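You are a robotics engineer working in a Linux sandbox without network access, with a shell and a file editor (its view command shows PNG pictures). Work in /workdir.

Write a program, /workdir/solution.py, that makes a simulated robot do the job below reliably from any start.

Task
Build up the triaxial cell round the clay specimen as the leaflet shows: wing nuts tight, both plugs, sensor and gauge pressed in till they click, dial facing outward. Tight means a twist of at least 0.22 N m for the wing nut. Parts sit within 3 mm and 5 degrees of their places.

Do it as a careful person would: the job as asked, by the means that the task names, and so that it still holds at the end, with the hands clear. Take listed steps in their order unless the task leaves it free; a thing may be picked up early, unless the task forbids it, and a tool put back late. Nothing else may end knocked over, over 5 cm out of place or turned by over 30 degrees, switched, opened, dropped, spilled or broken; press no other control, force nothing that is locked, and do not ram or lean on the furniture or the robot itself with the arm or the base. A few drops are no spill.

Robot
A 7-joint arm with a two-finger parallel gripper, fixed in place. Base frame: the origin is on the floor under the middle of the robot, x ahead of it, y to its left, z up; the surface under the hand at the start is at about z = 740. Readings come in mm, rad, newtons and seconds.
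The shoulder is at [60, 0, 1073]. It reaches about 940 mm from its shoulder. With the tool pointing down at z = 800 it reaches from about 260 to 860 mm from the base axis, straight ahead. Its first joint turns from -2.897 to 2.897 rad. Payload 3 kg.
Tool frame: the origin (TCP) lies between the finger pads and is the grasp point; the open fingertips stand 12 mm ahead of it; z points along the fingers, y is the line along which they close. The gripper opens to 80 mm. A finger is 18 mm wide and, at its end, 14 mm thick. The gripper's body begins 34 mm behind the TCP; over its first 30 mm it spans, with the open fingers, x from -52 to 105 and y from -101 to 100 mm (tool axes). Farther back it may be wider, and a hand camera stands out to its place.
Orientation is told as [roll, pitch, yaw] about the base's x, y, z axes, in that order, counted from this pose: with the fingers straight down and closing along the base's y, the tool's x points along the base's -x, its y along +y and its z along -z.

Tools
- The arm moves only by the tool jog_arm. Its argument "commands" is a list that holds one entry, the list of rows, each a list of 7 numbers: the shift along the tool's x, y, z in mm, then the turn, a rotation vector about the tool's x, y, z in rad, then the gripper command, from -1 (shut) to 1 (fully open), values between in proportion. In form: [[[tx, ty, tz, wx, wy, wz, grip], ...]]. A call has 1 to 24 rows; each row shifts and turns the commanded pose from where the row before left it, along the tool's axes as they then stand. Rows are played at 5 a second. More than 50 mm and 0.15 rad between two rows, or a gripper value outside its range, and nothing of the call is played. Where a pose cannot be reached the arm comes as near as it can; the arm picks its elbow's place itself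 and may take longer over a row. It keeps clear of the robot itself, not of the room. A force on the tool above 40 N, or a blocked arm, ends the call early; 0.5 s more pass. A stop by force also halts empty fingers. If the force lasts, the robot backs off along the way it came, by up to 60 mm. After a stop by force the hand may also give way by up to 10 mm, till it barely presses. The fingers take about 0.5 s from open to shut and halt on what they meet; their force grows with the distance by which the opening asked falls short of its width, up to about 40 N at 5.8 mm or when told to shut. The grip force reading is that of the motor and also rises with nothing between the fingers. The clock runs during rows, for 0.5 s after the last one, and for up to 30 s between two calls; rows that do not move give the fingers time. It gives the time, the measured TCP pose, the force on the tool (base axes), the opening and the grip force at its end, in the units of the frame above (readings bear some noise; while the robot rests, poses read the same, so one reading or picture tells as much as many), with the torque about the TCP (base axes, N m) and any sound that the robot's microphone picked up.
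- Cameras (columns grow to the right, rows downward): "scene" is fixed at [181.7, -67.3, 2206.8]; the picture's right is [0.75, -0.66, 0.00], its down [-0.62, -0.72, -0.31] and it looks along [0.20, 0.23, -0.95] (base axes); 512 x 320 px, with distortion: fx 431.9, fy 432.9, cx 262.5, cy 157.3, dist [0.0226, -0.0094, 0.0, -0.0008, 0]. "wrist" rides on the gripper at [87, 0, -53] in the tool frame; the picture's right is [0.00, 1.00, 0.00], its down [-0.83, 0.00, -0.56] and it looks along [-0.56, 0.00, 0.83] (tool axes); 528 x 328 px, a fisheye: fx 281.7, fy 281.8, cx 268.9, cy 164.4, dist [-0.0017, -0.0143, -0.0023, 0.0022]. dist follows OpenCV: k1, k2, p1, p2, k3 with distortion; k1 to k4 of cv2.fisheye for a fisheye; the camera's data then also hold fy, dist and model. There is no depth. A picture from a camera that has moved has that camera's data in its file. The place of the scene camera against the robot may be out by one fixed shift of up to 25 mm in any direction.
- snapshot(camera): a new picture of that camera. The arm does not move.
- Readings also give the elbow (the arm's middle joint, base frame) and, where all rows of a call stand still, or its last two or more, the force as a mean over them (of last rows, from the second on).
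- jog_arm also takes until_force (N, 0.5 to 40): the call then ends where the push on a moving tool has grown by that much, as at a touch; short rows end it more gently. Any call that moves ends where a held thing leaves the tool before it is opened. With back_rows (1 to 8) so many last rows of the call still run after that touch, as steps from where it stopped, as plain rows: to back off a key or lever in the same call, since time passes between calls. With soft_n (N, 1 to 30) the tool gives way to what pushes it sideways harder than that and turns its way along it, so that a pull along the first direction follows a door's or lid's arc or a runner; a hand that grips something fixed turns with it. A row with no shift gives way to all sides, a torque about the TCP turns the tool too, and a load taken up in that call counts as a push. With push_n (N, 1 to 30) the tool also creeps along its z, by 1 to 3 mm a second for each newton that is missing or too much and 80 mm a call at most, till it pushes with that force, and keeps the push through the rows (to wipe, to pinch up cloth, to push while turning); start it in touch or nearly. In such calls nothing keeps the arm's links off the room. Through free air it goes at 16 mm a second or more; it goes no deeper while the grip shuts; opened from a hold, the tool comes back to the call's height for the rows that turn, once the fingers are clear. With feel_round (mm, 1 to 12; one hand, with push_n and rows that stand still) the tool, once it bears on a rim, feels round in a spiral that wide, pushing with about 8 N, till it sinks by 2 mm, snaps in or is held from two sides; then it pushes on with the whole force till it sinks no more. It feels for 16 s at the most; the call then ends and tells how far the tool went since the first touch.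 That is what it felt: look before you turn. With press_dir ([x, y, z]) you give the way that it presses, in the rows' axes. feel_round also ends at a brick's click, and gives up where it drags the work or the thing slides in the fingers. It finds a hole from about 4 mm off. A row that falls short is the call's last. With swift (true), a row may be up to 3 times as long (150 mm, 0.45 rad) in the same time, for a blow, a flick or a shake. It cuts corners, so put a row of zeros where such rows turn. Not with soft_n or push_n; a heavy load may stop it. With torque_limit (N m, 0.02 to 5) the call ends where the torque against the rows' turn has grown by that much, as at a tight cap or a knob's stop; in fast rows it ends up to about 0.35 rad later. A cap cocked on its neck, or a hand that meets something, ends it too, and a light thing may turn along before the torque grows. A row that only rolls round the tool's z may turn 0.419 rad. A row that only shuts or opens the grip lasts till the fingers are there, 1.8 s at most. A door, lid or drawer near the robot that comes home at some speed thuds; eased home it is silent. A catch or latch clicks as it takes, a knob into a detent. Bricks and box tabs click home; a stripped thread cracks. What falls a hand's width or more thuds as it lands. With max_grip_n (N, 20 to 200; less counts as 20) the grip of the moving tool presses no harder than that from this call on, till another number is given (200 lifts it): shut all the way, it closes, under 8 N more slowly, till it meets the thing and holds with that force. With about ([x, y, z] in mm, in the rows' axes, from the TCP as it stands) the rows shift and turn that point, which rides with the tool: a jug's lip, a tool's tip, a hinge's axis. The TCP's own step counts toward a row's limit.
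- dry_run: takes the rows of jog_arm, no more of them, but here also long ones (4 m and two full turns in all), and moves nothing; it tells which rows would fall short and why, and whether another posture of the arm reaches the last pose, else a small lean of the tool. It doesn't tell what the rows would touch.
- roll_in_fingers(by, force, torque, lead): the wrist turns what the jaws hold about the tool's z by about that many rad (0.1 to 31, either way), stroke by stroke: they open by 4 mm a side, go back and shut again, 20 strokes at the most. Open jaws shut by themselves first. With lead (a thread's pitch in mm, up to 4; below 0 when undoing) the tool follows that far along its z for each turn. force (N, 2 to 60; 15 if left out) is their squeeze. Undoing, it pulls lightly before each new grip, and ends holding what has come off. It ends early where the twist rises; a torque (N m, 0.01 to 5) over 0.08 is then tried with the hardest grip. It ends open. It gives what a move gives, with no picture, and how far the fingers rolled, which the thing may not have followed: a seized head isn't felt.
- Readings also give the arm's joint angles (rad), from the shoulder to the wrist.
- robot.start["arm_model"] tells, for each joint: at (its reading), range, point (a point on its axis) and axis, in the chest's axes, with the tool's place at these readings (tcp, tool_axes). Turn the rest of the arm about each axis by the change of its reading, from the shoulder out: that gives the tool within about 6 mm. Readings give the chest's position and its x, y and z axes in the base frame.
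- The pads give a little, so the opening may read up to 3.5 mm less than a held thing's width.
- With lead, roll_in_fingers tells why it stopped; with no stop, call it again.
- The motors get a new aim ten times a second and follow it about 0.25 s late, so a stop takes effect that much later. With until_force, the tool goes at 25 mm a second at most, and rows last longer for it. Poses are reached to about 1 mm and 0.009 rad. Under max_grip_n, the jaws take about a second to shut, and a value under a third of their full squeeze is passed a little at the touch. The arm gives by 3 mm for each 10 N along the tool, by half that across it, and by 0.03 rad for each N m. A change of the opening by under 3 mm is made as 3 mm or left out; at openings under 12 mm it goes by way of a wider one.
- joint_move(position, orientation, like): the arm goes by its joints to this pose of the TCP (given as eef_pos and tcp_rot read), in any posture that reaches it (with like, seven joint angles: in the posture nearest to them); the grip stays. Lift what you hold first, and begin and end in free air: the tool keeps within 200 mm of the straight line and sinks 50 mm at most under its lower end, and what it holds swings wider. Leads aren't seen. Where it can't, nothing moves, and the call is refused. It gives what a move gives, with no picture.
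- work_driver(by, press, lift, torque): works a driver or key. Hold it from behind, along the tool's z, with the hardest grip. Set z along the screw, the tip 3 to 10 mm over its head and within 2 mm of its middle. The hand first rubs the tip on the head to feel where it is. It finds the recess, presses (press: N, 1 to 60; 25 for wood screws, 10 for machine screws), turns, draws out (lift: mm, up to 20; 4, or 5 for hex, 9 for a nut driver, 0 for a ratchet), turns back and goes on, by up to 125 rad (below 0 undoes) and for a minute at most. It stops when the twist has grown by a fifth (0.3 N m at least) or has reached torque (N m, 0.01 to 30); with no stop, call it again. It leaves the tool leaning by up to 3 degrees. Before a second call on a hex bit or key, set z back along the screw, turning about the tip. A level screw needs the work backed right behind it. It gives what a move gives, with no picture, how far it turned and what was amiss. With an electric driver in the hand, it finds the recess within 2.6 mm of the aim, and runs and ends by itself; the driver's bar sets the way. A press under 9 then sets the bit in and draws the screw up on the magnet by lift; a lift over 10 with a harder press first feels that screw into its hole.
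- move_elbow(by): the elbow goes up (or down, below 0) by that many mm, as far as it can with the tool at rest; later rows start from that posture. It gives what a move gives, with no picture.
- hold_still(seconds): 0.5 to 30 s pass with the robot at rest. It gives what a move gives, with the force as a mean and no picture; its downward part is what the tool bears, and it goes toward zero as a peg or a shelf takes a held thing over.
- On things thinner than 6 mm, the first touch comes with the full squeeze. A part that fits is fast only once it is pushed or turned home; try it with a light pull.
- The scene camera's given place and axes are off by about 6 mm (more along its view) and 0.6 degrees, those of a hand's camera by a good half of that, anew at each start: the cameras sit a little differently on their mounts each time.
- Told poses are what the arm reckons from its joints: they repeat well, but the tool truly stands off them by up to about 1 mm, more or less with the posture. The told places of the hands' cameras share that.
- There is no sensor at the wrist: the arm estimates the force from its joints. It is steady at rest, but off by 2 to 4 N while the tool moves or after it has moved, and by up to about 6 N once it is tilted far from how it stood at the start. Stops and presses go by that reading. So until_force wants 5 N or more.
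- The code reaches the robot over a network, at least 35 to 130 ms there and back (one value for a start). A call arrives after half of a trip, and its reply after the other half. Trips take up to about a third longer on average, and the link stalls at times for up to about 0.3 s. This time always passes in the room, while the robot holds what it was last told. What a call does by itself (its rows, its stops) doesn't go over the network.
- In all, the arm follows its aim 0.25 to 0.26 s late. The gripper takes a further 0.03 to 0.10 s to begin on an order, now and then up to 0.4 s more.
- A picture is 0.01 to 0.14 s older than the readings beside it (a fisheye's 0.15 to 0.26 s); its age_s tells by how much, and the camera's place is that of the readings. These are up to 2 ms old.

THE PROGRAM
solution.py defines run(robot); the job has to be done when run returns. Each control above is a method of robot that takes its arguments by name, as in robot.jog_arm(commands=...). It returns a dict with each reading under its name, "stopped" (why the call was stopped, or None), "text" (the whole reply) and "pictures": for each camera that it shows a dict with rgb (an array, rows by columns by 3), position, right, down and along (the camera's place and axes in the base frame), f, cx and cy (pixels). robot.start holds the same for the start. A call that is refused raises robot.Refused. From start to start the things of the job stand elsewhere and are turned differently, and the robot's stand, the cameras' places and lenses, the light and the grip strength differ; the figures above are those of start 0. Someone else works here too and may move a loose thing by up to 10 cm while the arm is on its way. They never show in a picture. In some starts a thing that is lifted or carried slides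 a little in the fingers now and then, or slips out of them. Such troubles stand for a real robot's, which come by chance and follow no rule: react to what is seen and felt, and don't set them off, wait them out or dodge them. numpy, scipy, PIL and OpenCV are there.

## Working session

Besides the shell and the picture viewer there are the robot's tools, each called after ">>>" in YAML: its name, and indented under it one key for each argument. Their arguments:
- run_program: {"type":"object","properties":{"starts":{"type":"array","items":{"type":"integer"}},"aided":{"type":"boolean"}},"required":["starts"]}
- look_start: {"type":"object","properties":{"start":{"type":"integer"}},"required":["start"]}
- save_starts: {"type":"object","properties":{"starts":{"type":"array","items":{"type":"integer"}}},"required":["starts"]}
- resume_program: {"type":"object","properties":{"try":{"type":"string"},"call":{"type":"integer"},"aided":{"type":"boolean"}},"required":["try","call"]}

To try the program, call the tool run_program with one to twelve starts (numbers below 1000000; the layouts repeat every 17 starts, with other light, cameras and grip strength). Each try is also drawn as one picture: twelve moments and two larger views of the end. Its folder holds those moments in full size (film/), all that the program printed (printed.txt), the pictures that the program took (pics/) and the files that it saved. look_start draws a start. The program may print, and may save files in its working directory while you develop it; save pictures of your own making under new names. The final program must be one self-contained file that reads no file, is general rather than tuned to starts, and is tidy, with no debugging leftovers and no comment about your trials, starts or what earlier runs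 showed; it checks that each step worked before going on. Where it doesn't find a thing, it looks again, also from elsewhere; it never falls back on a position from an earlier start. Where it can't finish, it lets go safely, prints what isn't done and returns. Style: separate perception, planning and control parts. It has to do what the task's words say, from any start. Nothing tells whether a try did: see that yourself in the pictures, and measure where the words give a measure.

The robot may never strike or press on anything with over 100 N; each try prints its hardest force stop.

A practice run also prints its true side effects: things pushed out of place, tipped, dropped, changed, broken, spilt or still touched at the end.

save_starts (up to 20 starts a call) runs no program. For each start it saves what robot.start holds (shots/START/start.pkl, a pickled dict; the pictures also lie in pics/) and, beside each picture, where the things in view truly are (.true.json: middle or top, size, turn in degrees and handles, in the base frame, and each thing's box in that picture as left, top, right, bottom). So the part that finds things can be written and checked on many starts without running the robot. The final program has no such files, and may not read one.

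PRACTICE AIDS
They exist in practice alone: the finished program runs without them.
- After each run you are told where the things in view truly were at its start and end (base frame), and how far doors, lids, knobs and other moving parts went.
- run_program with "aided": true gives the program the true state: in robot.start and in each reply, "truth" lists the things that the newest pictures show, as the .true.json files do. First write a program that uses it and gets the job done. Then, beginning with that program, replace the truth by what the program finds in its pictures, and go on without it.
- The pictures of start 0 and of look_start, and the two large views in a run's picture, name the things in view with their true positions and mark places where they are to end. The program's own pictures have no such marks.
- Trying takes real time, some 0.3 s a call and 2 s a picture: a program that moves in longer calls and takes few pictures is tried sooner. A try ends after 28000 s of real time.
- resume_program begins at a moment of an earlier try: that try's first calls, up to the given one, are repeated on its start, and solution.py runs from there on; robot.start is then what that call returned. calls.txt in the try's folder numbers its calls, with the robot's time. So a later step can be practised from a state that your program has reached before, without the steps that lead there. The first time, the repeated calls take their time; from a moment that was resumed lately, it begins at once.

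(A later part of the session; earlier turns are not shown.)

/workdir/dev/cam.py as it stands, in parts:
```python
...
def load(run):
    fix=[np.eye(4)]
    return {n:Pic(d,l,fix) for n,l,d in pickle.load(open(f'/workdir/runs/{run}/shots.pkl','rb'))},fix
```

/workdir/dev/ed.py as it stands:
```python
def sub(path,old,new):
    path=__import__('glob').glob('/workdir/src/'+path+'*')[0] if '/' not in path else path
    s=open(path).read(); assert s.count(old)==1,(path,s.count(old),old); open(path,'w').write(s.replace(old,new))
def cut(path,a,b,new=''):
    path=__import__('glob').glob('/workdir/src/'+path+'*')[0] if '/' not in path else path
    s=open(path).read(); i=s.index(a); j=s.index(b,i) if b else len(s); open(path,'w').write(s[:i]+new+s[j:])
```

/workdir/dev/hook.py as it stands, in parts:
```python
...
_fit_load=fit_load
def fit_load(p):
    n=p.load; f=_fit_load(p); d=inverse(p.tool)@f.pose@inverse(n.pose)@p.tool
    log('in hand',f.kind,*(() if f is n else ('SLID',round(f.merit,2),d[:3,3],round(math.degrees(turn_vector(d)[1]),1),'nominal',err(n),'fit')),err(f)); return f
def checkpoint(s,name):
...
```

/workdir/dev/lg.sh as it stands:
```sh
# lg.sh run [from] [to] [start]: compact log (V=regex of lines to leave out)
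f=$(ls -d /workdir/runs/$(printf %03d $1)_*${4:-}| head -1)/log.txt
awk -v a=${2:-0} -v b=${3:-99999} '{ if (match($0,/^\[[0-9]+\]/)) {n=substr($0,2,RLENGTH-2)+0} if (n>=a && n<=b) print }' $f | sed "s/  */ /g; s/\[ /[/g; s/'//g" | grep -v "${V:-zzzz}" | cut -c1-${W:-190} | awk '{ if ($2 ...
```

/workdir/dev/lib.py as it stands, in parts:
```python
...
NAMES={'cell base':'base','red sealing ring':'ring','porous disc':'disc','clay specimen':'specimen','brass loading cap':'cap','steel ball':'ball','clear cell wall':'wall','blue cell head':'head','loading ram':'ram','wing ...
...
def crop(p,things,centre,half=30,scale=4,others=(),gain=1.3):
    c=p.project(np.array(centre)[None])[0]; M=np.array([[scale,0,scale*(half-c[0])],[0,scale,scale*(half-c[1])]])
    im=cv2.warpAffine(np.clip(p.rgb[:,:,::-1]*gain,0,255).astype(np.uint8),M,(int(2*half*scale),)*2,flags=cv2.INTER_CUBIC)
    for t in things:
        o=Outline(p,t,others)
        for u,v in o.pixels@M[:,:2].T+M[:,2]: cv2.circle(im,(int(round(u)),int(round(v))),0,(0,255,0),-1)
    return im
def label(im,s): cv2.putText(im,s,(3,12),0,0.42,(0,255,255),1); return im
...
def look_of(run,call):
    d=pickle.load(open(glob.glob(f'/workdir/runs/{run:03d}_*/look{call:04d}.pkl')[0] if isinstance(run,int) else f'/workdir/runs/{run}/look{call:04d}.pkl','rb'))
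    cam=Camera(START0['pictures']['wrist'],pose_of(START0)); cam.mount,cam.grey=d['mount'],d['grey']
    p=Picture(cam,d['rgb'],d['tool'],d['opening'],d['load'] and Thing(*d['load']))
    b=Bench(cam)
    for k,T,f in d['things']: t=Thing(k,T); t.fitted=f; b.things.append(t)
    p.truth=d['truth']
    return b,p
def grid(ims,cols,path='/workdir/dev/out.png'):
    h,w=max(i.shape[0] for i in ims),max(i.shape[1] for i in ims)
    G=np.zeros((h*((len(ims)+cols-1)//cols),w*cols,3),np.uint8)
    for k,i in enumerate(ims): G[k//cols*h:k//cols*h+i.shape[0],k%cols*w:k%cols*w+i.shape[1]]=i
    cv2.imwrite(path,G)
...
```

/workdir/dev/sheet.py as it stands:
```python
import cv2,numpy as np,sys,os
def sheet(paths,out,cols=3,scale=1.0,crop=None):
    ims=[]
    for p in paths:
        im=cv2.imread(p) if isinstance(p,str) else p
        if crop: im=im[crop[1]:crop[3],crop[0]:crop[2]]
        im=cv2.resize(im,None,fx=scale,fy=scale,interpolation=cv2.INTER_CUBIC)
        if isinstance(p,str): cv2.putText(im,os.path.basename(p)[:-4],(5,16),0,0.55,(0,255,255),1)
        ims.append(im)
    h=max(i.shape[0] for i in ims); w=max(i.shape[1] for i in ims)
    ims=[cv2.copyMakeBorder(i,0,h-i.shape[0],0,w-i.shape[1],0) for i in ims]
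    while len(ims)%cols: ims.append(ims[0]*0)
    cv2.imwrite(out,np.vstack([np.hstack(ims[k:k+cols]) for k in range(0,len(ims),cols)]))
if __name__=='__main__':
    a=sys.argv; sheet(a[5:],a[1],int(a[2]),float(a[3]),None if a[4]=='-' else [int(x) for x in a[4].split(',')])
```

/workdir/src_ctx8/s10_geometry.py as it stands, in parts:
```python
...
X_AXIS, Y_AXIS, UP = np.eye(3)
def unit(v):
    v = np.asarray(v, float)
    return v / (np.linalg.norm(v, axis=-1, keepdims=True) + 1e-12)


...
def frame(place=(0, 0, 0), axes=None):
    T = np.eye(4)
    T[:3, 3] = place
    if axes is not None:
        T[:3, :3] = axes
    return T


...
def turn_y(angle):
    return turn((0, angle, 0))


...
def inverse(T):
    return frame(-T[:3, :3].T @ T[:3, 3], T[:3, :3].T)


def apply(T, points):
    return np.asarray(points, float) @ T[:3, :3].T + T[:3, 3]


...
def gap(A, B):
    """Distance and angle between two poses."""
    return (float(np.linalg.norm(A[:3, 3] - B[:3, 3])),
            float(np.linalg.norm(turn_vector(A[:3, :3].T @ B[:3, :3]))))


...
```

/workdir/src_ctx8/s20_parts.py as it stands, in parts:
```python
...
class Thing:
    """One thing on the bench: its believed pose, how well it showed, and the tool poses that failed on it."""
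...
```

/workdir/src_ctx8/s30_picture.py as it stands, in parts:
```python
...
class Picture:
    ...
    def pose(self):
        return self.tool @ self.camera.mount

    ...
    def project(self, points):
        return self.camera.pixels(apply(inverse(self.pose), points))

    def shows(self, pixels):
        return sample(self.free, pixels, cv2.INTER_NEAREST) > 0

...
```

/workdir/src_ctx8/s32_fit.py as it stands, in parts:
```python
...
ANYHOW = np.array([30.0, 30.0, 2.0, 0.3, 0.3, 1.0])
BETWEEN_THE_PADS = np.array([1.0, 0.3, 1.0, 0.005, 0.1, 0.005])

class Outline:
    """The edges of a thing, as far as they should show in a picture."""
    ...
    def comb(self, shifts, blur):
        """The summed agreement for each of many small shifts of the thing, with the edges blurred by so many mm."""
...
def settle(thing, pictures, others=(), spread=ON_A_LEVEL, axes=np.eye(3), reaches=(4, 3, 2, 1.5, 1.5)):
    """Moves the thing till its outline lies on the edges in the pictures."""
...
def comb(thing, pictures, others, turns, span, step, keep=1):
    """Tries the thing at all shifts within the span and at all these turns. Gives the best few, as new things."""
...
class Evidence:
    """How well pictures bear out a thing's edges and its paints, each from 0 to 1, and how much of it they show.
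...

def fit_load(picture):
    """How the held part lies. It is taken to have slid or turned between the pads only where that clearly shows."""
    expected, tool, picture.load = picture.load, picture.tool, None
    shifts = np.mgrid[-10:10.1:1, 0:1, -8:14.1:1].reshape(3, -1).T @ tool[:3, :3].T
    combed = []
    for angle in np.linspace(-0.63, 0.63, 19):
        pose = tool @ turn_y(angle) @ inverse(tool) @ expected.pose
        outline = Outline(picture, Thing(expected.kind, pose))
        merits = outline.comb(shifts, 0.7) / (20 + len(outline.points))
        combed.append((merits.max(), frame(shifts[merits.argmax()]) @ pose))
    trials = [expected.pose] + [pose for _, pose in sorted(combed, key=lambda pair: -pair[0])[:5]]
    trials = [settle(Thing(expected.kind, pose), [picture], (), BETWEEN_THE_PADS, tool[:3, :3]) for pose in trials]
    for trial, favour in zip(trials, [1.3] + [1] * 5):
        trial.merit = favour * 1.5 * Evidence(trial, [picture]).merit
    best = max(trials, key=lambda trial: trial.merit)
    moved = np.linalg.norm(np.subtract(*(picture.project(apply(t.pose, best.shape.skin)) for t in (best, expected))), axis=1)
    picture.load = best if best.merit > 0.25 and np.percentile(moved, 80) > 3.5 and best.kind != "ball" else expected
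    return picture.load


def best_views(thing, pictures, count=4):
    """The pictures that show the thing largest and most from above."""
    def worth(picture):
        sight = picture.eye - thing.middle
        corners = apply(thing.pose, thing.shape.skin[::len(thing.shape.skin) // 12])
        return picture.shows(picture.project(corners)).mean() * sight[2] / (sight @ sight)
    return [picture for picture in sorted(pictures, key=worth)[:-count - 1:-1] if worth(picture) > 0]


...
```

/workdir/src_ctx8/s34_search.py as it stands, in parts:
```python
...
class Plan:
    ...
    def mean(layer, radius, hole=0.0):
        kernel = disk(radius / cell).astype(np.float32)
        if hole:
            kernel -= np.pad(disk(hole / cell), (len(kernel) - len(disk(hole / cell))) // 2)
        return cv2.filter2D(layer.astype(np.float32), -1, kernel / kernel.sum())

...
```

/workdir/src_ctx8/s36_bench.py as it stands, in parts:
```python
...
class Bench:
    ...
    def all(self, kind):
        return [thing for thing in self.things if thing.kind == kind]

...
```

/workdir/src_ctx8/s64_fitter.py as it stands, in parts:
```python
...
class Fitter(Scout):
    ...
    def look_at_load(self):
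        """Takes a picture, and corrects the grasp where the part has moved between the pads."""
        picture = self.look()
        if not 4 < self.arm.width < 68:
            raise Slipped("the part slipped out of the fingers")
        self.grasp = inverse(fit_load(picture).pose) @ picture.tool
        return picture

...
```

View /workdir/dev/out.png

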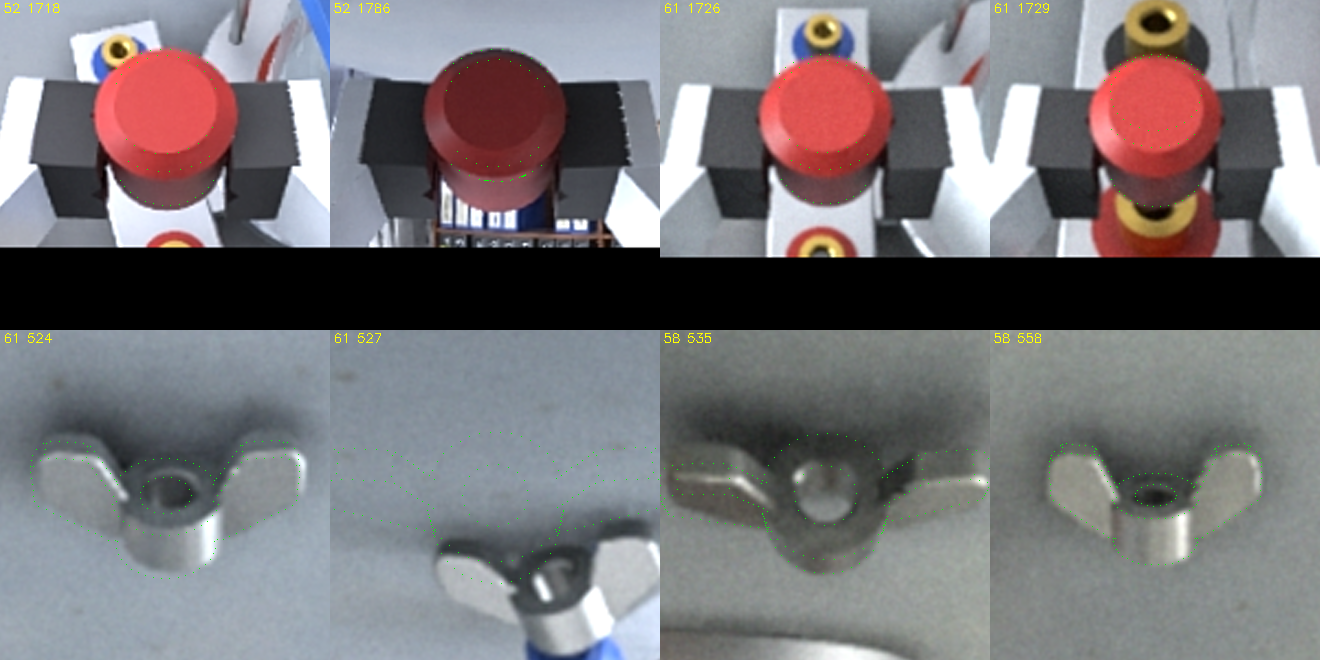

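```bash
cd /workdir; cat > dev/slides.py <<'E'
exec(open('/workdir/dev/lib.py').read())
rows=[]
for f in sorted(glob.glob('/workdir/runs/03[3-9]_*/look*.pkl')+glob.glob('/workdir/runs/0[4-9]*/look*.pkl')):
    d=pickle.load(open(f,'rb'))
    if not d['load']: continue
    t=Thing(*d['load']); c=[x for x in d['truth'] if NAMES.get(x['name'])==t.kind]
    if not c: continue
    x=min(c,key=lambda x:np.linalg.norm(x['centre']-t.middle)); e=x['centre']-t.middle
    tilt=math.degrees(math.acos(np.clip(t.pose[2,2],-1,1)))
    rows.append((f.split('/')[-2][:3]+'/'+f.split('/')[-2][-2:],f[-8:-4],t.kind,e,d['tool'][:3,:3].T@e,x['tilt']-tilt,d['opening']))
print(len(rows))
last=None
for r in rows:
    if np.linalg.norm(r[3])>2.4 or abs(r[5])>3.5:
        if last and last[0]==r[0] and int(r[1])-int(last[1])<4 and np.linalg.norm(r[3]-last[3])<1: continue
        print(r[0],r[1],r[2],'base',r[3].round(1),'tool',r[4].round(1),'dtilt',round(r[5]),'w',r[6]); last=r
E
python3 dev/slides.py
```

```text
548
035/52 0243 vent plug base [-3.1 -1.8  0.2] tool [ 3.  -0.3 -2. ] dtilt 1 w 14.6
035/52 0301 vent plug base [-1.1 -0.5  0.8] tool [-0.4 -0.  -1.3] dtilt 8 w 14.6
035/52 0345 vent plug base [ 5.5 10.   6.3] tool [  6.8  -0.2 -11.1] dtilt 30 w 14.6
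035/55 0317 vent plug base [1.4 0.2 0.2] tool [-1.1  0.1 -0.8] dtilt 9 w 14.3
035/55 0362 vent plug base [2.6 0.8 5.5] tool [ 2.3  0.2 -5.6] dtilt 12 w 14.6
035/55 0371 vent plug base [12.7  1.4  1.1] tool [ 8.8  0.4 -9.3] dtilt 23 w 14.6
035/55 0374 vent plug base [8.5 1.  3.5] tool [ 4.   0.2 -8.4] dtilt 24 w 14.6
035/55 0416 vent plug base [ 5.8  1.2 -1.2] tool [ 4.1  0.2 -4.4] dtilt 3 w 14.6
035/55 0479 vent plug base [-1.6 -0.2  6.4] tool [ 4.8  0.1 -4.5] dtilt 3 w 14.6
035/55 0563 vent plug base [ 1.1  2.3 -0.5] tool [-2.4  0.2 -0.8] dtilt 7 w 14.6
035/55 0566 vent plug base [-0.7 -0.7  2.9] tool [ 1.8  0.3 -2.4] dtilt -4 w 14.6
035/55 0618 vent plug base [0.8 1.9 0.5] tool [ 1.5 -0.3 -1.4] dtilt 6 w 14.6
035/55 0671 vent plug base [-4.5 -8.3  3.7] tool [ 5.9 -0.  -8.2] dtilt -33 w 15.0
035/57 0282 vent plug base [-0.4 -2.4  0.8] tool [-1.3 -0.4 -2.2] dtilt 2 w 14.8
035/57 0285 vent plug base [0.4 0.8 6.3] tool [ 5.4  0.4 -3.4] dtilt 11 w 14.8
035/57 0536 vent plug base [-0.1  0.4 -0.7] tool [-0.1 -0.1  0.8] dtilt 10 w 14.4
035/57 0539 vent plug base [-0.6 -1.1  4.5] tool [ 2.1 -0.6 -4.2] dtilt 44 w 14.8
035/60 0405 vent plug base [-9.2 -4.9  2.7] tool [ 6.9  0.4 -8.2] dtilt -35 w 14.9
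035/60 0446 vent plug base [1.  1.  0.9] tool [-0.5  0.3 -1.6] dtilt 10 w 14.9
035/60 0449 vent plug base [-1.  -0.2  2.4] tool [ 1.9  0.3 -1.7] dtilt -3 w 14.9
035/60 0489 vent plug base [-9.6 -4.7  2.7] tool [ 7.1  0.7 -8.4] dtilt -36 w 14.9
035/60 0573 vent plug base [-8.6 -4.6  2.9] tool [ 6.5  0.3 -7.8] dtilt -34 w 14.6
036/51 0305 ball base [-0.9  1.   0.3] tool [ 1.3 -0.  -0.3] dtilt 14 w 12.9
036/51 0309 ball base [-0.8  0.6 -0.6] tool [ 0.9 -0.2  0.6] dtilt 14 w 12.9
036/51 0402 nut base [-0.2  1.3 -0.1] tool [ 0.8 -0.2  1. ] dtilt -5 w 44.5
036/51 0502 nut base [-0.1  3.4 -3.9] tool [-2.5  0.1  4.5] dtilt 12 w 17.9
036/63 0809 nut base [-0.4  1.6  0.3] tool [-1.6 -0.5  0.4] dtilt 27 w 44.7
036/63 0812 nut base [ 1.8 -1.4 -1.2] tool [ 2.2 -0.8 -1.1] dtilt -1 w 44.7
036/63 2186 ram base [0.2 0.2 1.9] tool [-0.7 -0.2 -1.8] dtilt 4 w 21.1
036/63 2198 ram base [1.3 2.1 1.1] tool [ 0.9  1.7 -1.8] dtilt 2 w 21.1
036/63 2311 ram base [7.4 0.6 5. ] tool [ 1.1  0.4 -8.8] dtilt 12 w 20.9
036/63 2631 sensor base [ 0.5  2.9 11.4] tool [ -5.8   0.9 -10.2] dtilt 29 w 20.9
037/54 0185 disc base [-7.2 -7.6  8.3] tool [  8.3  -0.1 -10.5] dtilt 14 w 36.3
037/54 0193 disc base [-8.8 -5.1  8.3] tool [  7.9  -0.  -10.4] dtilt 14 w 36.3
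037/56 0379 nut base [-0.1 -0.1  1.5] tool [ 1.3 -0.1 -0.8] dtilt -5 w 44.5
037/56 0382 nut base [-0.4  0.3  0.5] tool [0.7 0.3 0.1] dtilt -5 w 44.5
037/56 0530 nut base [  4.2 -11.7  -9.3] tool [ -8.5 -11.9   5.3] dtilt 25 w 13.2
037/56 0542 nut base [-10.2  11.9  -0.3] tool [ -8.8 -11.9   5.4] dtilt 9 w 13.2
037/56 0734 nut base [-0.6 -0.1  2.6] tool [ 2.   0.6 -1.7] dtilt 0 w 44.8
037/56 0978 nut base [0.4 1.  0.2] tool [ 1.1 -0.2  0.1] dtilt -6 w 44.5
037/56 1012 nut base [-0.3 -0.1 -0.6] tool [-0.3 -0.1  0.7] dtilt 6 w 43.4
037/56 1538 vent plug base [-3.9 -6.8  2.6] tool [ 4.9 -0.1 -6.6] dtilt -35 w 14.6
037/56 1824 sensor base [0.2 0.  3. ] tool [ 2.7 -0.1 -1.4] dtilt 1 w 21.0
037/56 1827 sensor base [ 1.6 -0.8  1.9] tool [ 2.5 -0.2  0.7] dtilt 3 w 21.0
037/57 0234 disc base [ 0.   0.2 -2.6] tool [0.1 0.2 2.6] dtilt 0 w 36.0
037/57 0291 ball base [-0.1  0.4 -0.5] tool [0.2 0.3 0.5] dtilt 9 w 13.0
037/57 0295 ball base [-0.1  0.4  0.5] tool [ 0.2  0.3 -0.5] dtilt 9 w 13.0
037/57 0378 nut base [-0.7  0.1 -6.4] tool [ 0.7 -0.3  6.4] dtilt -21 w 44.6
037/57 0481 nut base [ 0.5  0.8 -0.2] tool [ 0.7 -0.5  0.4] dtilt -5 w 44.6
037/57 0513 nut base [ 1.2  7.9 -6.5] tool [-5.7 -8.2  2.5] dtilt 43 w 14.0
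037/57 0576 nut base [ 0.4 -1.3  3.4] tool [ 1.9  0.3 -3.2] dtilt -5 w 43.6
037/58 0304 ball base [-0.3 -0.3  0.7] tool [ 0.3 -0.2 -0.7] dtilt 12 w 12.9
037/58 0308 ball base [-0.3 -0.1  0.5] tool [ 0.3  0.  -0.5] dtilt 12 w 12.9
037/58 0409 nut base [ 1.1  1.  -0.2] tool [ 0.2 -1.4  0.4] dtilt -9 w 35.4
037/58 0412 nut base [ 0.6 -0.2  0.5] tool [ 0.7 -0.2 -0.1] dtilt -9 w 35.4
037/61 0333 ball base [-0.3 -0.6  0.2] tool [ 0.6  0.  -0.2] dtilt 7 w 12.8
037/61 0337 ball base [ 0.  -0.6 -0.3] tool [ 0.5 -0.2  0.3] dtilt 7 w 12.8
037/61 0729 nut base [1.4 0.5 1.9] tool [ 0.4 -0.1 -2.4] dtilt -2 w 44.6
037/61 0918 nut base [11.1  0.3 -1. ] tool [ 4.2 10.3  1. ] dtilt -1 w 16.0
037/61 1662 vent plug base [-0.5 -0.9  2.3] tool [-0.9 -0.6 -2.3] dtilt 1 w 14.8
037/67 0247 disc base [-10.6   0.2   9.3] tool [  7.5   0.2 -11.9] dtilt 17 w 36.6
037/67 0257 disc base [-5.5  9.7  9.6] tool [  7.9   0.1 -12.4] dtilt 17 w 36.6
037/67 0260 disc base [-9.2 16.3 12.7] tool [ 13.3   0.3 -18.3] dtilt 20 w 36.6
```

```bash
cd /workdir; cat > dev/slides.py <<'E'
exec(open('/workdir/dev/lib.py').read())
import collections
def first_looks(pat=('03[3-9]','0[4-9]?')):
  rows=[]
  for run in sorted(sum((glob.glob(f'/workdir/runs/{p}_*') for p in pat),[])):
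    prev=None;n=0
    for f in sorted(glob.glob(run+'/look*.pkl')):
        d=pickle.load(open(f,'rb'))
        if not d['load']: prev=None; continue
        if prev is None: prev=inverse(d['load'][1])@d['tool']; n=0
        n+=1
        t=Thing(d['load'][0],d['tool']@inverse(prev)); c=[x for x in d['truth'] if NAMES.get(x['name'])==t.kind]
        if not c: rows.append((run.split('/')[-1],int(f[-8:-4]),t.kind,None,None,None,d['opening'],n,t.pose)); continue
        x=min(c,key=lambda x:np.linalg.norm(x['centre']-t.middle)); e=x['centre']-t.middle
        tilt=math.degrees(math.acos(np.clip(t.pose[2,2],-1,1)))
        rows.append((run.split('/')[-1],int(f[-8:-4]),t.kind,e,d['tool'][:3,:3].T@e,x['tilt']-tilt,d['opening'],n,t.pose))
  return rows
if __name__=='__main__':
  rows=first_looks(); pickle.dump(rows,open('/workdir/dev/held.pkl','wb'))
  print(collections.Counter(r[2] for r in rows if r[7]==1 and r[3] is not None))
  last=None
  for r in rows:
    if r[3] is None or r[2]=='ball': continue
    if np.linalg.norm(r[3])>2.0 or abs(r[5])>3.5:
        if last and last[0]==r[0] and r[7]>1 and np.linalg.norm(r[4]-last[4])<1: continue
        print(r[0][:3],r[0][-2:],r[1],r[7],r[2],'base',r[3].round(1),'tool',r[4].round(1),'dtilt',round(r[5]),'w',r[6]); last=r
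E
python3 dev/slides.py
```

```text
Counter({'nut': 96, 'vent plug': 34, 'disc': 24, 'ring': 16, 'head': 15, 'wall': 13, 'specimen': 12, 'cap': 10, 'ball': 9, 'ram': 8, 'sensor': 5, 'gauge': 4})
033 64 392 2 nut base [1.4 0.9 1.2] tool [-0.1 -0.3 -2. ] dtilt 0 w 43.2
035 52 232 1 vent plug base [-0.1 -0.7  2.3] tool [ 1.6  0.1 -1.8] dtilt 0 w 14.6
035 52 243 3 vent plug base [-3.1 -1.8  0.2] tool [ 3.  -0.3 -2. ] dtilt 1 w 14.6
035 52 301 3 vent plug base [-1.1 -0.5  0.8] tool [-0.4 -0.  -1.3] dtilt 8 w 14.6
035 55 317 3 vent plug base [1.4 0.2 0.2] tool [-1.1  0.1 -0.8] dtilt 9 w 14.3
035 55 362 2 vent plug base [0.1 0.3 2.1] tool [ 1.5  0.2 -1.6] dtilt 0 w 14.6
035 55 371 3 vent plug base [ 9.4  0.9 -1.3] tool [ 8.   0.4 -5.2] dtilt 12 w 14.6
035 55 563 3 vent plug base [ 1.1  2.3 -0.5] tool [-2.4  0.2 -0.8] dtilt 7 w 14.6
035 55 618 3 vent plug base [0.8 1.9 0.5] tool [ 1.5 -0.3 -1.4] dtilt 6 w 14.6
035 57 282 3 vent plug base [-0.4 -2.4  0.8] tool [-1.3 -0.4 -2.2] dtilt 2 w 14.8
035 57 285 4 vent plug base [ 0.5 -2.4 -0.1] tool [-1.6  0.5 -1.8] dtilt 1 w 14.8
035 57 340 3 vent plug base [-0.3 -2.  -0.3] tool [ 1.9  0.2 -0.7] dtilt 1 w 14.4
035 57 536 3 vent plug base [-0.1  0.4 -0.7] tool [-0.1 -0.1  0.8] dtilt 10 w 14.4
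035 57 539 4 vent plug base [-0.6 -1.1  4.5] tool [ 2.1 -0.6 -4.2] dtilt 44 w 14.8
035 60 356 3 vent plug base [ 2.2 -0.4 -0.3] tool [-1.9  0.  -1.2] dtilt 0 w 14.6
035 60 446 3 vent plug base [1.  1.  0.9] tool [-0.5  0.3 -1.6] dtilt 10 w 14.9
035 60 531 3 vent plug base [ 1.6  1.5 -0.2] tool [-1.8  0.5 -1.2] dtilt 2 w 14.9
035 60 534 4 vent plug base [ 2.7  1.1 -0.5] tool [-2.6 -0.4 -1.4] dtilt 2 w 14.9
036 51 402 1 nut base [-0.2  1.3 -0.1] tool [ 0.8 -0.2  1. ] dtilt -5 w 44.5
036 55 449 1 nut base [-0.   0.2  2.1] tool [ 1.4  0.1 -1.5] dtilt -2 w 43.2
036 63 809 1 nut base [-0.4  1.6  0.3] tool [-1.6 -0.5  0.4] dtilt 27 w 44.7
036 63 812 2 nut base [0.7 0.7 0.4] tool [-0.5 -0.9 -0. ] dtilt -5 w 44.7
036 63 819 3 nut base [1.5 1.5 0.1] tool [-2.   0.  -0.8] dtilt 27 w 44.7
036 63 822 4 nut base [ 0.8  1.1 -1.3] tool [-1.8  0.2  0.6] dtilt 27 w 44.7
036 63 2186 2 ram base [1.4 0.3 1.6] tool [ 0.4 -0.7 -2. ] dtilt 0 w 21.1
036 63 2195 3 ram base [0.2 2.8 0.6] tool [ 2.   0.9 -1.8] dtilt -2 w 21.1
036 63 2626 1 sensor base [0.3 0.3 2.3] tool [ 2.4 -0.1 -0.2] dtilt 0 w 20.9
036 63 2631 2 sensor base [ 0.4  3.  -1.4] tool [ 3.   0.9 -1. ] dtilt 1 w 20.9
037 56 379 1 nut base [-0.1 -0.1  1.5] tool [ 1.3 -0.1 -0.8] dtilt -5 w 44.5
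037 56 382 2 nut base [-0.4  0.3  0.5] tool [0.7 0.3 0.1] dtilt -5 w 44.5
037 56 530 1 nut base [  4.2 -11.7  -9.3] tool [ -8.5 -11.9   5.3] dtilt 25 w 13.2
037 56 734 2 nut base [-0.6 -0.1  2.6] tool [ 2.   0.6 -1.7] dtilt 0 w 44.8
037 56 978 1 nut base [0.4 1.  0.2] tool [ 1.1 -0.2  0.1] dtilt -6 w 44.5
037 56 1824 1 sensor base [0.2 0.  3. ] tool [ 2.7 -0.1 -1.4] dtilt 1 w 21.0
037 56 1880 2 sensor base [ 0.3 -0.2  2. ] tool [ 2.  -0.1  0.3] dtilt 0 w 20.7
037 57 234 1 disc base [ 0.   0.2 -2.6] tool [0.1 0.2 2.6] dtilt 0 w 36.0
037 57 378 1 nut base [-0.7  0.1 -6.4] tool [ 0.7 -0.3  6.4] dtilt -21 w 44.6
037 57 481 1 nut base [ 0.5  0.8 -0.2] tool [ 0.7 -0.5  0.4] dtilt -5 w 44.6
037 57 513 1 nut base [ 1.2  7.9 -6.5] tool [-5.7 -8.2  2.5] dtilt 43 w 14.0
037 57 576 1 nut base [ 0.4 -1.3  3.4] tool [ 1.9  0.3 -3.2] dtilt -5 w 43.6
037 58 409 1 nut base [ 1.1  1.  -0.2] tool [ 0.2 -1.4  0.4] dtilt -9 w 35.4
037 58 412 2 nut base [ 0.6 -0.2  0.5] tool [ 0.7 -0.2 -0.1] dtilt -9 w 35.4
037 61 729 2 nut base [1.4 0.5 1.9] tool [ 0.4 -0.1 -2.4] dtilt -2 w 44.6
037 61 918 1 nut base [11.1  0.3 -1. ] tool [ 4.2 10.3  1. ] dtilt -1 w 16.0
037 61 1662 2 vent plug base [-0.5 -0.9  2.3] tool [-0.9 -0.6 -2.3] dtilt 1 w 14.8
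```

```bash
cd /workdir; cat > /tmp/e.py <<'E'
exec(open('/workdir/dev/ed.py').read())
cut('s32','def fit_load(picture):','def best_views','''def fit_load(picture):
    """How the held part lies. It is taken to have slid between the pads only where that clearly shows.

    A nut may also swing. In other parts a turn looks too much like a slide to be told from it.
    """
    expected, tool, picture.load = picture.load, picture.tool, None
    swings = expected.kind == "nut"
    slides = np.mgrid[-7:7.1:0.7, 0:1, -3.5:10:0.7].reshape(3, -1).T
    combed = []
    for angle in np.linspace(-0.63, 0.63, 19) if swings else [0.0]:
        pose = tool @ turn_y(angle) @ inverse(tool) @ expected.pose
        outline = Outline(picture, Thing(expected.kind, pose))
        merits = outline.comb(slides @ tool[:3, :3].T, 0.5) / (20 + len(outline.points)) / (1 + (slides ** 2).sum(1) / 300)
        combed.append((merits.max(), frame(tool[:3, :3] @ slides[merits.argmax()]) @ pose))
    trials = [expected.pose] + [pose for _, pose in sorted(combed, key=lambda pair: -pair[0])[:5]]
    spread = BETWEEN_THE_PADS * (1, 1, 1, 1, 1 + 50 * swings, 1)
    trials = [settle(Thing(expected.kind, pose), [picture], (), spread, tool[:3, :3], (3, 2, 1.5)) for pose in trials]
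    for trial, favour in zip(trials, [1.3] + [1] * 5):
        trial.merit = favour * 1.5 * Evidence(trial, [picture]).merit
    best = max(trials, key=lambda trial: trial.merit)
    moved = np.linalg.norm(np.subtract(*(picture.project(apply(t.pose, best.shape.skin)) for t in (best, expected))), axis=1)
    picture.load = best if best.merit > 0.25 and np.percentile(moved, 80) > 3.5 and best.kind != "ball" else expected
    return picture.load


''')
sub('s32','np.array([1.0, 0.3, 1.0, 0.005, 0.1, 0.005])','np.array([0.7, 0.3, 0.7, 0.002, 0.002, 0.002])')
E
python3 /tmp/e.py
cat > dev/fl.py <<'E'
exec(open('/workdir/dev/lib.py').read())
import collections
rows=[r for r in pickle.load(open('/workdir/dev/held.pkl','rb')) if r[7]<=2 and r[2]!='ball' and (r[2]!='nut' or r[6]>17)]
slide=float(sys.argv[1]); step=int(sys.argv[2]) if len(sys.argv)>2 else 1
st=collections.defaultdict(list)
for r in rows[::step]:
    b,p=look_of(r[0],r[1]); nominal=Thing(r[2],r[8]); 
    p.load=Thing(r[2],frame(-slide*p.tool[:3,2])@r[8]); given=p.load
    f=fit_load(p); truth=nominal.middle+(0 if r[3] is None else r[3])
    tip=lambda t:t.pose[:3,3]
    e0=np.linalg.norm((given.middle-truth)[:2]); e1=np.linalg.norm((f.middle-truth)[:2])
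    st[r[2]].append((e0,e1,f is not given,abs((given.middle-truth)[2]),abs((f.middle-truth)[2])))
    if slide==0 and f is not given and (e1>e0+0.6 or gap(f.pose,given.pose)[0]>3): print(r[0][:3],r[0][-2:],r[1],r[2],'nom err',None if r[3] is None else r[3].round(1),'moved',(f.middle-given.middle).round(1),round(gap(f.pose,given.pose)[1],2),round(f.merit,2))
for k,v in st.items():
    v=np.array(v); print(k,len(v),'changed',int(v[:,2].sum()),'xy before',v[:,0].mean().round(2),v[:,0].max().round(1),'after',v[:,1].mean().round(2),v[:,1].max().round(1),'z',v[:,3].mean().round(1),v[:,4].mean().round(1),v[:,4].max().round(1))
E
(python3 dev/fl.py 0 > /tmp/a.txt &  python3 dev/fl.py 4 > /tmp/b.txt; wait); cat /tmp/a.txt /tmp/b.txt
```

```text
036 51 499 nut nom err [ 0.4  0.3 -0.2] moved [ 0.1 -1.   3.1] 0.21 0.25
036 59 460 nut nom err [-0.5 -0.4  1.2] moved [0.9 0.  1.5] 0.01 0.51
036 63 809 nut nom err [-0.4  1.6  0.3] moved [-0.8  1.7  0.4] 0.49 0.4
036 63 812 nut nom err [0.7 0.7 0.4] moved [-0.5  1.2  1.3] 0.48 0.41
037 57 378 nut nom err [-0.7  0.1 -6.4] moved [-0.2  0.3 -6.4] 0.37 0.47
037 57 381 nut nom err [-2.6  1.9 -5.9] moved [-1.6  0.8 -6.5] 0.4 0.39
037 57 576 nut nom err [ 0.4 -1.3  3.4] moved [ 0.2 -1.6  3.3] 0.07 0.45
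037 57 579 nut nom err [-0.3 -1.1  3. ] moved [ 0.1 -1.4  3.6] 0.07 0.46
nut 184 changed 9 xy before 0.76 3.2 after 0.74 1.8 z 0.6 0.5 3.3
ring 32 changed 0 xy before 0.77 1.7 after 0.77 1.7 z 0.4 0.4 1.1
wall 26 changed 0 xy before 0.61 1.3 after 0.61 1.3 z 0.3 0.3 0.9
head 30 changed 0 xy before 0.53 1.5 after 0.53 1.5 z 0.3 0.3 0.7
vent plug 68 changed 0 xy before 0.74 1.7 after 0.74 1.7 z 0.7 0.7 2.3
disc 48 changed 0 xy before 0.59 1.3 after 0.59 1.3 z 0.4 0.4 2.6
specimen 24 changed 0 xy before 0.75 1.2 after 0.75 1.2 z 0.3 0.3 0.5
cap 20 changed 0 xy before 0.97 1.6 after 0.97 1.6 z 0.2 0.2 0.7
ram 16 changed 0 xy before 1.01 1.6 after 1.01 1.6 z 0.9 0.9 1.6
red plug 16 changed 0 xy before 0.0 0.0 after 0.0 0.0 z 0.0 0.0 0.0
gauge 8 changed 0 xy before 0.69 1.1 after 0.69 1.1 z 0.5 0.5 1.1
sensor 10 changed 0 xy before 0.84 3.0 after 0.84 3.0 z 1.4 1.4 3.0
nut 184 changed 112 xy before 1.63 4.6 after 1.04 4.0 z 3.3 2.1 5.3
ring 32 changed 32 xy before 0.85 2.7 after 0.78 1.9 z 3.7 0.3 1.0
wall 26 changed 4 xy before 0.73 1.6 after 0.7 1.6 z 4.0 3.4 4.9
head 30 changed 30 xy before 0.51 1.4 after 0.49 1.3 z 4.1 0.4 0.9
vent plug 68 changed 54 xy before 2.48 4.3 after 1.25 3.7 z 2.4 1.2 4.2
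disc 48 changed 6 xy before 0.62 1.3 after 0.66 2.2 z 3.9 3.5 6.6
specimen 24 changed 23 xy before 0.72 1.3 after 0.95 1.5 z 4.0 0.8 3.5
cap 20 changed 20 xy before 1.29 2.5 after 1.4 2.1 z 3.8 0.3 0.7
ram 16 changed 13 xy before 1.69 4.5 after 1.14 4.5 z 2.7 1.0 3.1
red plug 16 changed 8 xy before 2.38 4.0 after 1.72 4.0 z 2.7 1.7 3.9
gauge 8 changed 2 xy before 2.19 3.8 after 1.37 3.2 z 3.4 3.1 4.9
sensor 10 changed 4 xy before 3.46 4.4 after 2.74 5.0 z 2.2 1.4 4.3
```

```bash
cd /workdir; python3 - <<'E'
exec(open('/workdir/dev/ed.py').read())
sub('s32','picture.load = best if best.merit > 0.25 and np.percentile(moved, 80) > 3.5 and best.kind != "ball" else expected',
 '''clear = best.merit > (0.25 if swings else 0.12) and np.percentile(moved, 80) > 3.5 and best.kind != "ball"
    picture.load = best if clear else expected''')
sub('s32','''np.array([0.7, 0.3, 0.7, 0.002, 0.002, 0.002])''','''np.array([1.0, 0.3, 1.0, 0.002, 0.002, 0.002])''')
sub('s32','zip(trials, [1.3] + [1] * 5)','zip(trials, [1.3 if swings else 1.15] + [1] * 5)')
E
sed -i "s/if r\[7\]<=2 and r\[2\]!='ball' and (r\[2\]!='nut' or r\[6\]>17)/if r[7]<=2 and r[2] not in ('ball','nut')/" dev/fl.py
(python3 dev/fl.py 0 > /tmp/a.txt &  python3 dev/fl.py 4 > /tmp/b.txt; wait); grep -v "changed 0" /tmp/a.txt; echo; cat /tmp/b.txt
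```

```text
037 57 234 disc nom err [ 0.   0.2 -2.6] moved [ 1.7 -1.3 -3.1] 0.0 0.15
037 57 237 disc nom err [-0.2 -0.5 -1.5] moved [ 1.6 -1.2 -3. ] 0.0 0.17
disc 48 changed 2 xy before 0.59 1.3 after 0.66 2.3 z 0.4 0.4 1.5

ring 32 changed 32 xy before 0.85 2.7 after 0.78 1.9 z 3.7 0.3 1.0
wall 26 changed 23 xy before 0.73 1.6 after 0.62 1.3 z 4.0 0.8 4.2
head 30 changed 30 xy before 0.51 1.4 after 0.49 1.3 z 4.1 0.4 0.9
vent plug 68 changed 68 xy before 2.48 4.3 after 1.34 4.2 z 2.4 0.6 1.9
disc 48 changed 48 xy before 0.62 1.3 after 1.74 3.3 z 3.9 0.8 2.1
specimen 24 changed 24 xy before 0.72 1.3 after 0.95 1.5 z 4.0 0.7 1.2
cap 20 changed 20 xy before 1.29 2.5 after 1.41 2.1 z 3.8 0.3 0.7
ram 16 changed 16 xy before 1.69 4.5 after 0.91 1.9 z 2.7 0.6 1.7
red plug 16 changed 16 xy before 2.38 4.0 after 0.93 1.8 z 2.7 1.6 3.1
gauge 8 changed 7 xy before 2.19 3.8 after 1.23 3.4 z 3.4 1.3 3.9
sensor 10 changed 10 xy before 3.46 4.4 after 1.7 5.0 z 2.2 1.3 2.5
```

```bash
cd /workdir; python3 - <<'E'
exec(open('/workdir/dev/ed.py').read())
cut('s32','def fit_load(picture):','def best_views','''def fit_load(picture, taken):
    """How the part lies that was taken with this tool pose. It counts as moved only where that clearly shows.

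    A part slides the way that it hangs or has hung. A nut may also swing between the pads.
    """
    expected, tool, picture.load = picture.load, picture.tool, None
    swings = expected.kind == "nut"
    downs = unit(np.array([UP, -tool[2, :3], -taken[2, :3], -tool[2, :3] - taken[2, :3]]) * (1, 0, 1))
    slides = np.mgrid[-8:8.1:0.8, 0:1, -6:10:0.8].T if swings else np.arange(0, 10, 0.4)[:, None, None] * downs
    slides, combed = slides.reshape(-1, 3) @ tool[:3, :3].T, []
    for angle in np.linspace(-0.63, 0.63, 19) if swings else [0.0]:
        pose = tool @ turn_y(angle) @ inverse(tool) @ expected.pose
        outline = Outline(picture, Thing(expected.kind, pose))
        merits = outline.comb(slides, 0.6) / (20 + len(outline.points)) / (1 + (slides ** 2).sum(1) / 300)
        combed.append((merits.max(), frame(slides[merits.argmax()]) @ pose))
    poses = [expected.pose] + [pose for _, pose in sorted(combed, key=lambda pair: -pair[0])[:5]]
    spread = BETWEEN_THE_PADS * (1, 1, 1, 1, 1 + 50 * swings, 1)
    trials = [settle(Thing(expected.kind, pose), [picture], (), spread, tool[:3, :3], (3, 2, 1.5)) for pose in poses]
    merits = [1.5 * Evidence(trial, [picture]).merit for trial in trials]
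    k = int(np.argmax([merits[0] * (1.3 if swings else 1.15)] + merits[1:]))
    best = trials[k] if swings else Thing(expected.kind, poses[k])
    moved = np.linalg.norm(np.subtract(*(picture.project(apply(t.pose, best.shape.skin)) for t in (best, expected))), axis=1)
    clear = merits[k] > (0.25 if swings else 0.12) and np.percentile(moved, 80) > 3.5 and best.kind != "ball"
    picture.load = best if clear else expected
    return picture.load


''')
sub('s64','''        self.grasp = inverse(fit_load(picture).pose) @ picture.tool''','''        self.grasp = inverse(fit_load(picture, self.held.pose @ self.grasp).pose) @ picture.tool''')
sub('/workdir/dev/hook.py','def fit_load(p):\n    n=p.load; f=_fit_load(p);','def fit_load(p,tk):\n    n=p.load; f=_fit_load(p,tk);')
sub('/workdir/dev/hook.py',"('SLID',round(f.merit,2),d[:3,3]","('SLID',d[:3,3]")
E
sed -i "s/f=fit_load(p);/f=fit_load(p,turn_z(0.3)@FINGERS_DOWN@turn_y(0.26) if p.tool[2,2]>-0.9 else p.tool);/; s/if r\[7\]<=2 and r\[2\] not in ('ball','nut')/if r[7]<=2 and r[2]!='ball' and (r[2]!='nut' or r[6]>17)/" dev/fl.py
(python3 dev/fl.py 0 > /tmp/a.txt &  python3 dev/fl.py 4 > /tmp/b.txt; wait); grep -v "changed 0" /tmp/a.txt; echo; cat /tmp/b.txt
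```

```text
036 59 460 nut nom err [-0.5 -0.4  1.2] moved [1.1 0.1 1.5] 0.01 0.0
036 63 809 nut nom err [-0.4  1.6  0.3] moved [-0.9  1.9  0.4] 0.49 0.0
036 63 812 nut nom err [0.7 0.7 0.4] moved [-0.7  1.5  1.5] 0.48 0.0
037 56 1702 red plug nom err None moved [-1.2  1.3 -4.4] 0.0 0.0
037 57 378 nut nom err [-0.7  0.1 -6.4] moved [-0.1  0.2 -6.5] 0.37 0.0
037 57 381 nut nom err [-2.6  1.9 -5.9] moved [-0.2  0.5 -8.2] 0.43 0.0
037 57 576 nut nom err [ 0.4 -1.3  3.4] moved [ 0.1 -1.5  3.5] 0.08 0.0
037 57 579 nut nom err [-0.3 -1.1  3. ] moved [-0.  -1.2  3.6] 0.1 0.0
nut 184 changed 7 xy before 0.76 3.2 after 0.74 2.8 z 0.6 0.5 2.6
red plug 16 changed 1 xy before 0.0 0.0 after 0.11 1.8 z 0.0 0.3 4.4

nut 184 changed 112 xy before 1.63 4.6 after 0.99 4.0 z 3.3 2.0 5.3
ring 32 changed 32 xy before 0.85 2.7 after 0.78 1.7 z 3.7 0.4 1.2
wall 26 changed 24 xy before 0.73 1.6 after 0.63 1.3 z 4.0 0.9 3.8
head 30 changed 30 xy before 0.51 1.4 after 0.52 1.5 z 4.1 0.4 1.2
vent plug 68 changed 68 xy before 2.48 4.3 after 0.83 2.2 z 2.4 0.6 2.4
disc 48 changed 39 xy before 0.62 1.3 after 0.6 1.3 z 3.9 1.3 6.6
specimen 24 changed 24 xy before 0.72 1.3 after 0.73 1.3 z 4.0 0.9 1.7
cap 20 changed 20 xy before 1.29 2.5 after 1.07 1.8 z 3.8 0.4 0.6
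ram 16 changed 16 xy before 1.69 4.5 after 0.97 1.5 z 2.7 0.5 1.3
red plug 16 changed 16 xy before 2.38 4.0 after 0.63 1.5 z 2.7 0.7 1.3
gauge 8 changed 8 xy before 2.19 3.8 after 0.94 2.0 z 3.4 0.5 0.9
sensor 10 changed 10 xy before 3.46 4.4 after 1.5 4.4 z 2.2 1.6 3.3
```

```bash
cd /workdir; V="confirm\|PICK\|picked\|CHECK" W=150 N=40 bash dev/lg.sh 37 1690 2000 56 | grep -v "in hand" | cut -c1-150; W=260 N=90 bash dev/lg.sh 37 1690 2000 56 | grep -o "confirm base.*| L.*" | cut -c50-
```

```text
 | L0.0 [-0.2-0.1]
[1705] jog_ until_force=16.0 [538.9 273. 793.7] F [0.7, -3.5, 4.8] w 18.8 [stopped in row 6: touch]
[1705] pressed 16.0 0.5 False
[1706] jog_ until_force=26.0 [538.9 272.9 792.6] F [0.4, -2.7, 4.0] w 18.8 [heard: snap, stopped in row 8: touch]
[1706] pressed 26.0 -0.6 True | L0.1 [-0.10.1]
[1758] jog_ until_force=16.0 [498.5 318.3 821.9] F [-1.1, -3.5, 3.2] w 49.3 [stopped in row 7: touch]
[1758] pressed 16.0 1.4 False
[1759] jog_ until_force=26.0 [498.3 317.8 820.8] F [-1.4, -4.1, 4.1] w 49.3 [heard: snap, stopped in row 10: touch]
[1759] pressed 26.0 0.3 True | L0.3 [1.0.2]
[1778] join [536. -59.5 1240.3] F [-0.3, -3.4, 1.8] w 21.0 []
[1778] TROUBLE place there is no way there
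[1778] PUT BACK
[1792] LOOK ROUND [460.7 358. 767. ] | L0.2 [0.10.4]
[1831] jog_ until_force=16.0 [452.9 362.7 814.6] F [-1.1, -5.3, 3.9] w 21.0 [stopped in row 7: touch]
[1831] pressed 16.0 -6.9 False
[1832] pressed 26.0 -7.0 False
[1833] pressed 34.0 -7.4 False | L-19.5 [-0.10.6]
[1841] SEEK sensor
[1858] found [413.9 378.9 751. ] 0.42251110273505765 TB [-0.9 0.1 0. ] t90 y104 | L-0.3 [0.1-0.1]
[1883] jog_ until_force=16.0 [459.1 359.2 808.5] F [-1.3, -6.6, -0.2] w 20.7 [heard: snap, stopped in row 6: touch]
[1883] pressed 16.0 -1.2 True
TB [-0.1 0.9 0.7] t0 y-47 | L0.5 [-0.4-0.2]
TB [-0.1 0.2 0.7] t0 y-47 | L1.4 [0.20.6]
TB [0.5 0.1 0.7] t0 y-47 | L-4.2 [-0.30.8]
 TB [0.3 0.5 0.7] t0 y-47 | L-0.2 [-0.3-0.
```

```bash
cd /workdir; grep -h "PROBE\|TURNED\|play" runs/037_start56/log.txt | cut -c1-250 | sed -n '1,4p;14,34p'
```

```text
[685] play 6.4
[707] TURNED 27.65 of 27.6 foot 184.9
[711] play 1.0
[790] play 7.7
[1167] TURNED 4.84 of 12.6 foot 184.0
[1269] PROBE -0.1 rest -0.09 -0.1 back 0.0 fwd -0.03 -0.116:0.02 -0.09:0.01 -0.064:-0.02 -0.038:-0.02 -0.01:-0.08 0.015:-0.04 0.041:-0.02 0.067:-0.08 0.093:-0.05 0.116:-0.07 0.147:-0.13 0.168:-0.05 0.193:-0.01 0.226:-0.09 0.246:-0.08 0.269:0.14 0.293
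[1270] TURNED 2.99 of 12.6 foot 184.0
[1338] PROBE 0.05 rest -0.1 -0.1 back -0.08 fwd -0.08 -0.117:0.02 -0.093:0.05 -0.066:0.00 -0.04:0.04 -0.015:0.00 0.012:0.09 0.038:0.11 0.064:0.16 0.086:0.30 0.11:0.36 0.134:0.37 0.159:0.35 0.185:0.34 0.211:0.29 0.237:0.35 0.263:0.40 0.29:0.39 0.314:0
[1339] TURNED 3.07 of 12.6 foot 184.1
[1361] PROBE 0.96 rest 0.98 1.0 back -0.05 fwd 0.06
[1362] TURNED 0.01 of 12.6 foot 184.0
[1406] PROBE 0.22 rest 0.23 0.22 back -0.03 fwd 0.01 -0.123:0.04 -0.093:0.07 -0.069:0.05 -0.042:0.03 -0.016:-0.05 0.01:-0.06 0.008:0.91
[1407] TURNED 1.38 of 12.6 foot 184.4
[1429] PROBE 0.21 rest 0.0 0.0 back 0.04 fwd -0.02
[1430] TURNED 0.07 of 12.6 foot 184.0
[1453] PROBE 0.23 rest 0.23 0.22 back 0.07 fwd 0.08
[1454] TURNED 0.03 of 12.6 foot 184.1
[1486] PROBE 0.44 rest 0.97 0.94 back 0.04 fwd 0.08 -0.112:0.00 -0.088:0.02 -0.057:0.04 -0.031:0.04 -0.007:0.02 -0.01:0.88
[1487] TURNED 0.01 of 12.6 foot 184.0
[1508] PROBE 0.61 rest 1.04 1.08 back -0.01 fwd -0.04
[1509] TURNED -0.02 of 12.6 foot 184.4
```

```bash
cd /workdir; W=170 N=28 bash dev/lg.sh 37 815 1000 61 | grep -v "in hand"; cat > dev/v11.py <<'E'
exec(open('/workdir/dev/lib.py').read())
ims=[]
fs=sorted(int(f[-8:-4]) for f in glob.glob('/workdir/runs/037_start61/look*.pkl'))
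fs=[c for c in fs if 860<c<1000]
for call in fs:
    b,p=look_of('037_start61',call)
    n=[t for t in b.all('nut') if not t.fitted]
    if p.load or not n: continue
    t=n[0]
    ims.append(label(crop(p,[t],t.middle,half=55,scale=2.4),f'{call}'))
grid(ims[:10],5)
E
python3 dev/v11.py
```

```text
[832] found [390. -389.3 748.2] 0.29637575231666075 TB [0. -0.7 -0.2] t119 y32
[832] PICK nut [390. -389.3 748.2] cost 39 tilt 15 15 -> set None w 45.6 False 56.6
[838] confirm nut True 0.31 moved [-0.8 -1.2 -0. ] 0.014 TB [0.9 0.6 -0.2] t119 y32
[841] confirm nut True 0.4 moved [0.1 -0.1 -0. ] 0.003 TB [0.9 0.7 -0.2] t119 y32 | L0.6 [0.10.1]
[848] picked True 44.5
[859] PICK nut [405. -420. 749.5] cost 26 tilt 30 47 -> set None w 45.6 False 56.6
[864] confirm nut True 0.12 moved [1.2 -1.8 0.3] 0.334 TB [1.6 1.6 -0.6] t90 y30
[864] picked False 79.9
[864] PICK nut [406.4 -421.6 749.6] cost 26 tilt 30 49 -> set None w 45.6 False 56.6
[869] confirm nut True 0.33 moved [0.2 0.2 -0. ] 0.001 TB [1.3 1.4 -0.6] t90 y30
[872] confirm nut True 0.46 moved [0.2 0.1 0. ] 0.004 TB [1.1 1.4 -0.6] t90 y30 | L0.2 [0.4-0.4]
[879] TROUBLE pick the fingers did not get the nut
[880] SEEK nut
[898] found [370.7 -349.2 749.9] 0.2825001677015473 TB [0.3 -0.8 -0.9] t90 y51
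[898] PICK nut [370.7 -349.2 749.9] cost 43 tilt 0 0 -> set None w 38 False 49.0
[903] confirm nut True 0.32 moved [-0.8 -2.4 0. ] 0.053 TB [0.7 1.2 -0.9] t90 y51
[906] confirm nut True 0.44 moved [0.2 0. -0. ] 0.001 TB [0.5 1.1 -0.9] t90 y51 | L-0.4 [-0.0.]
[913] picked True 16.0
[926] PICK nut [405. -420. 749.5] cost 26 tilt 30 49 -> set None w 45.6 False 56.6
[932] confirm nut True 0.1 moved [5.7 -17.9 4.4] 2.054 TB [5.1 -0.3 0.8] t90 y-136
[932] picked False 79.9
[932] PICK nut [411.9 -418.7 748.2] cost 39 tilt 0 30 -> set None w 45.6 False 56.6
[938] confirm nut True 0.21 moved [2.1 17.1 -4.6] 1.795 TB [0.8 -0.6 -0.5] t90 y-136
```

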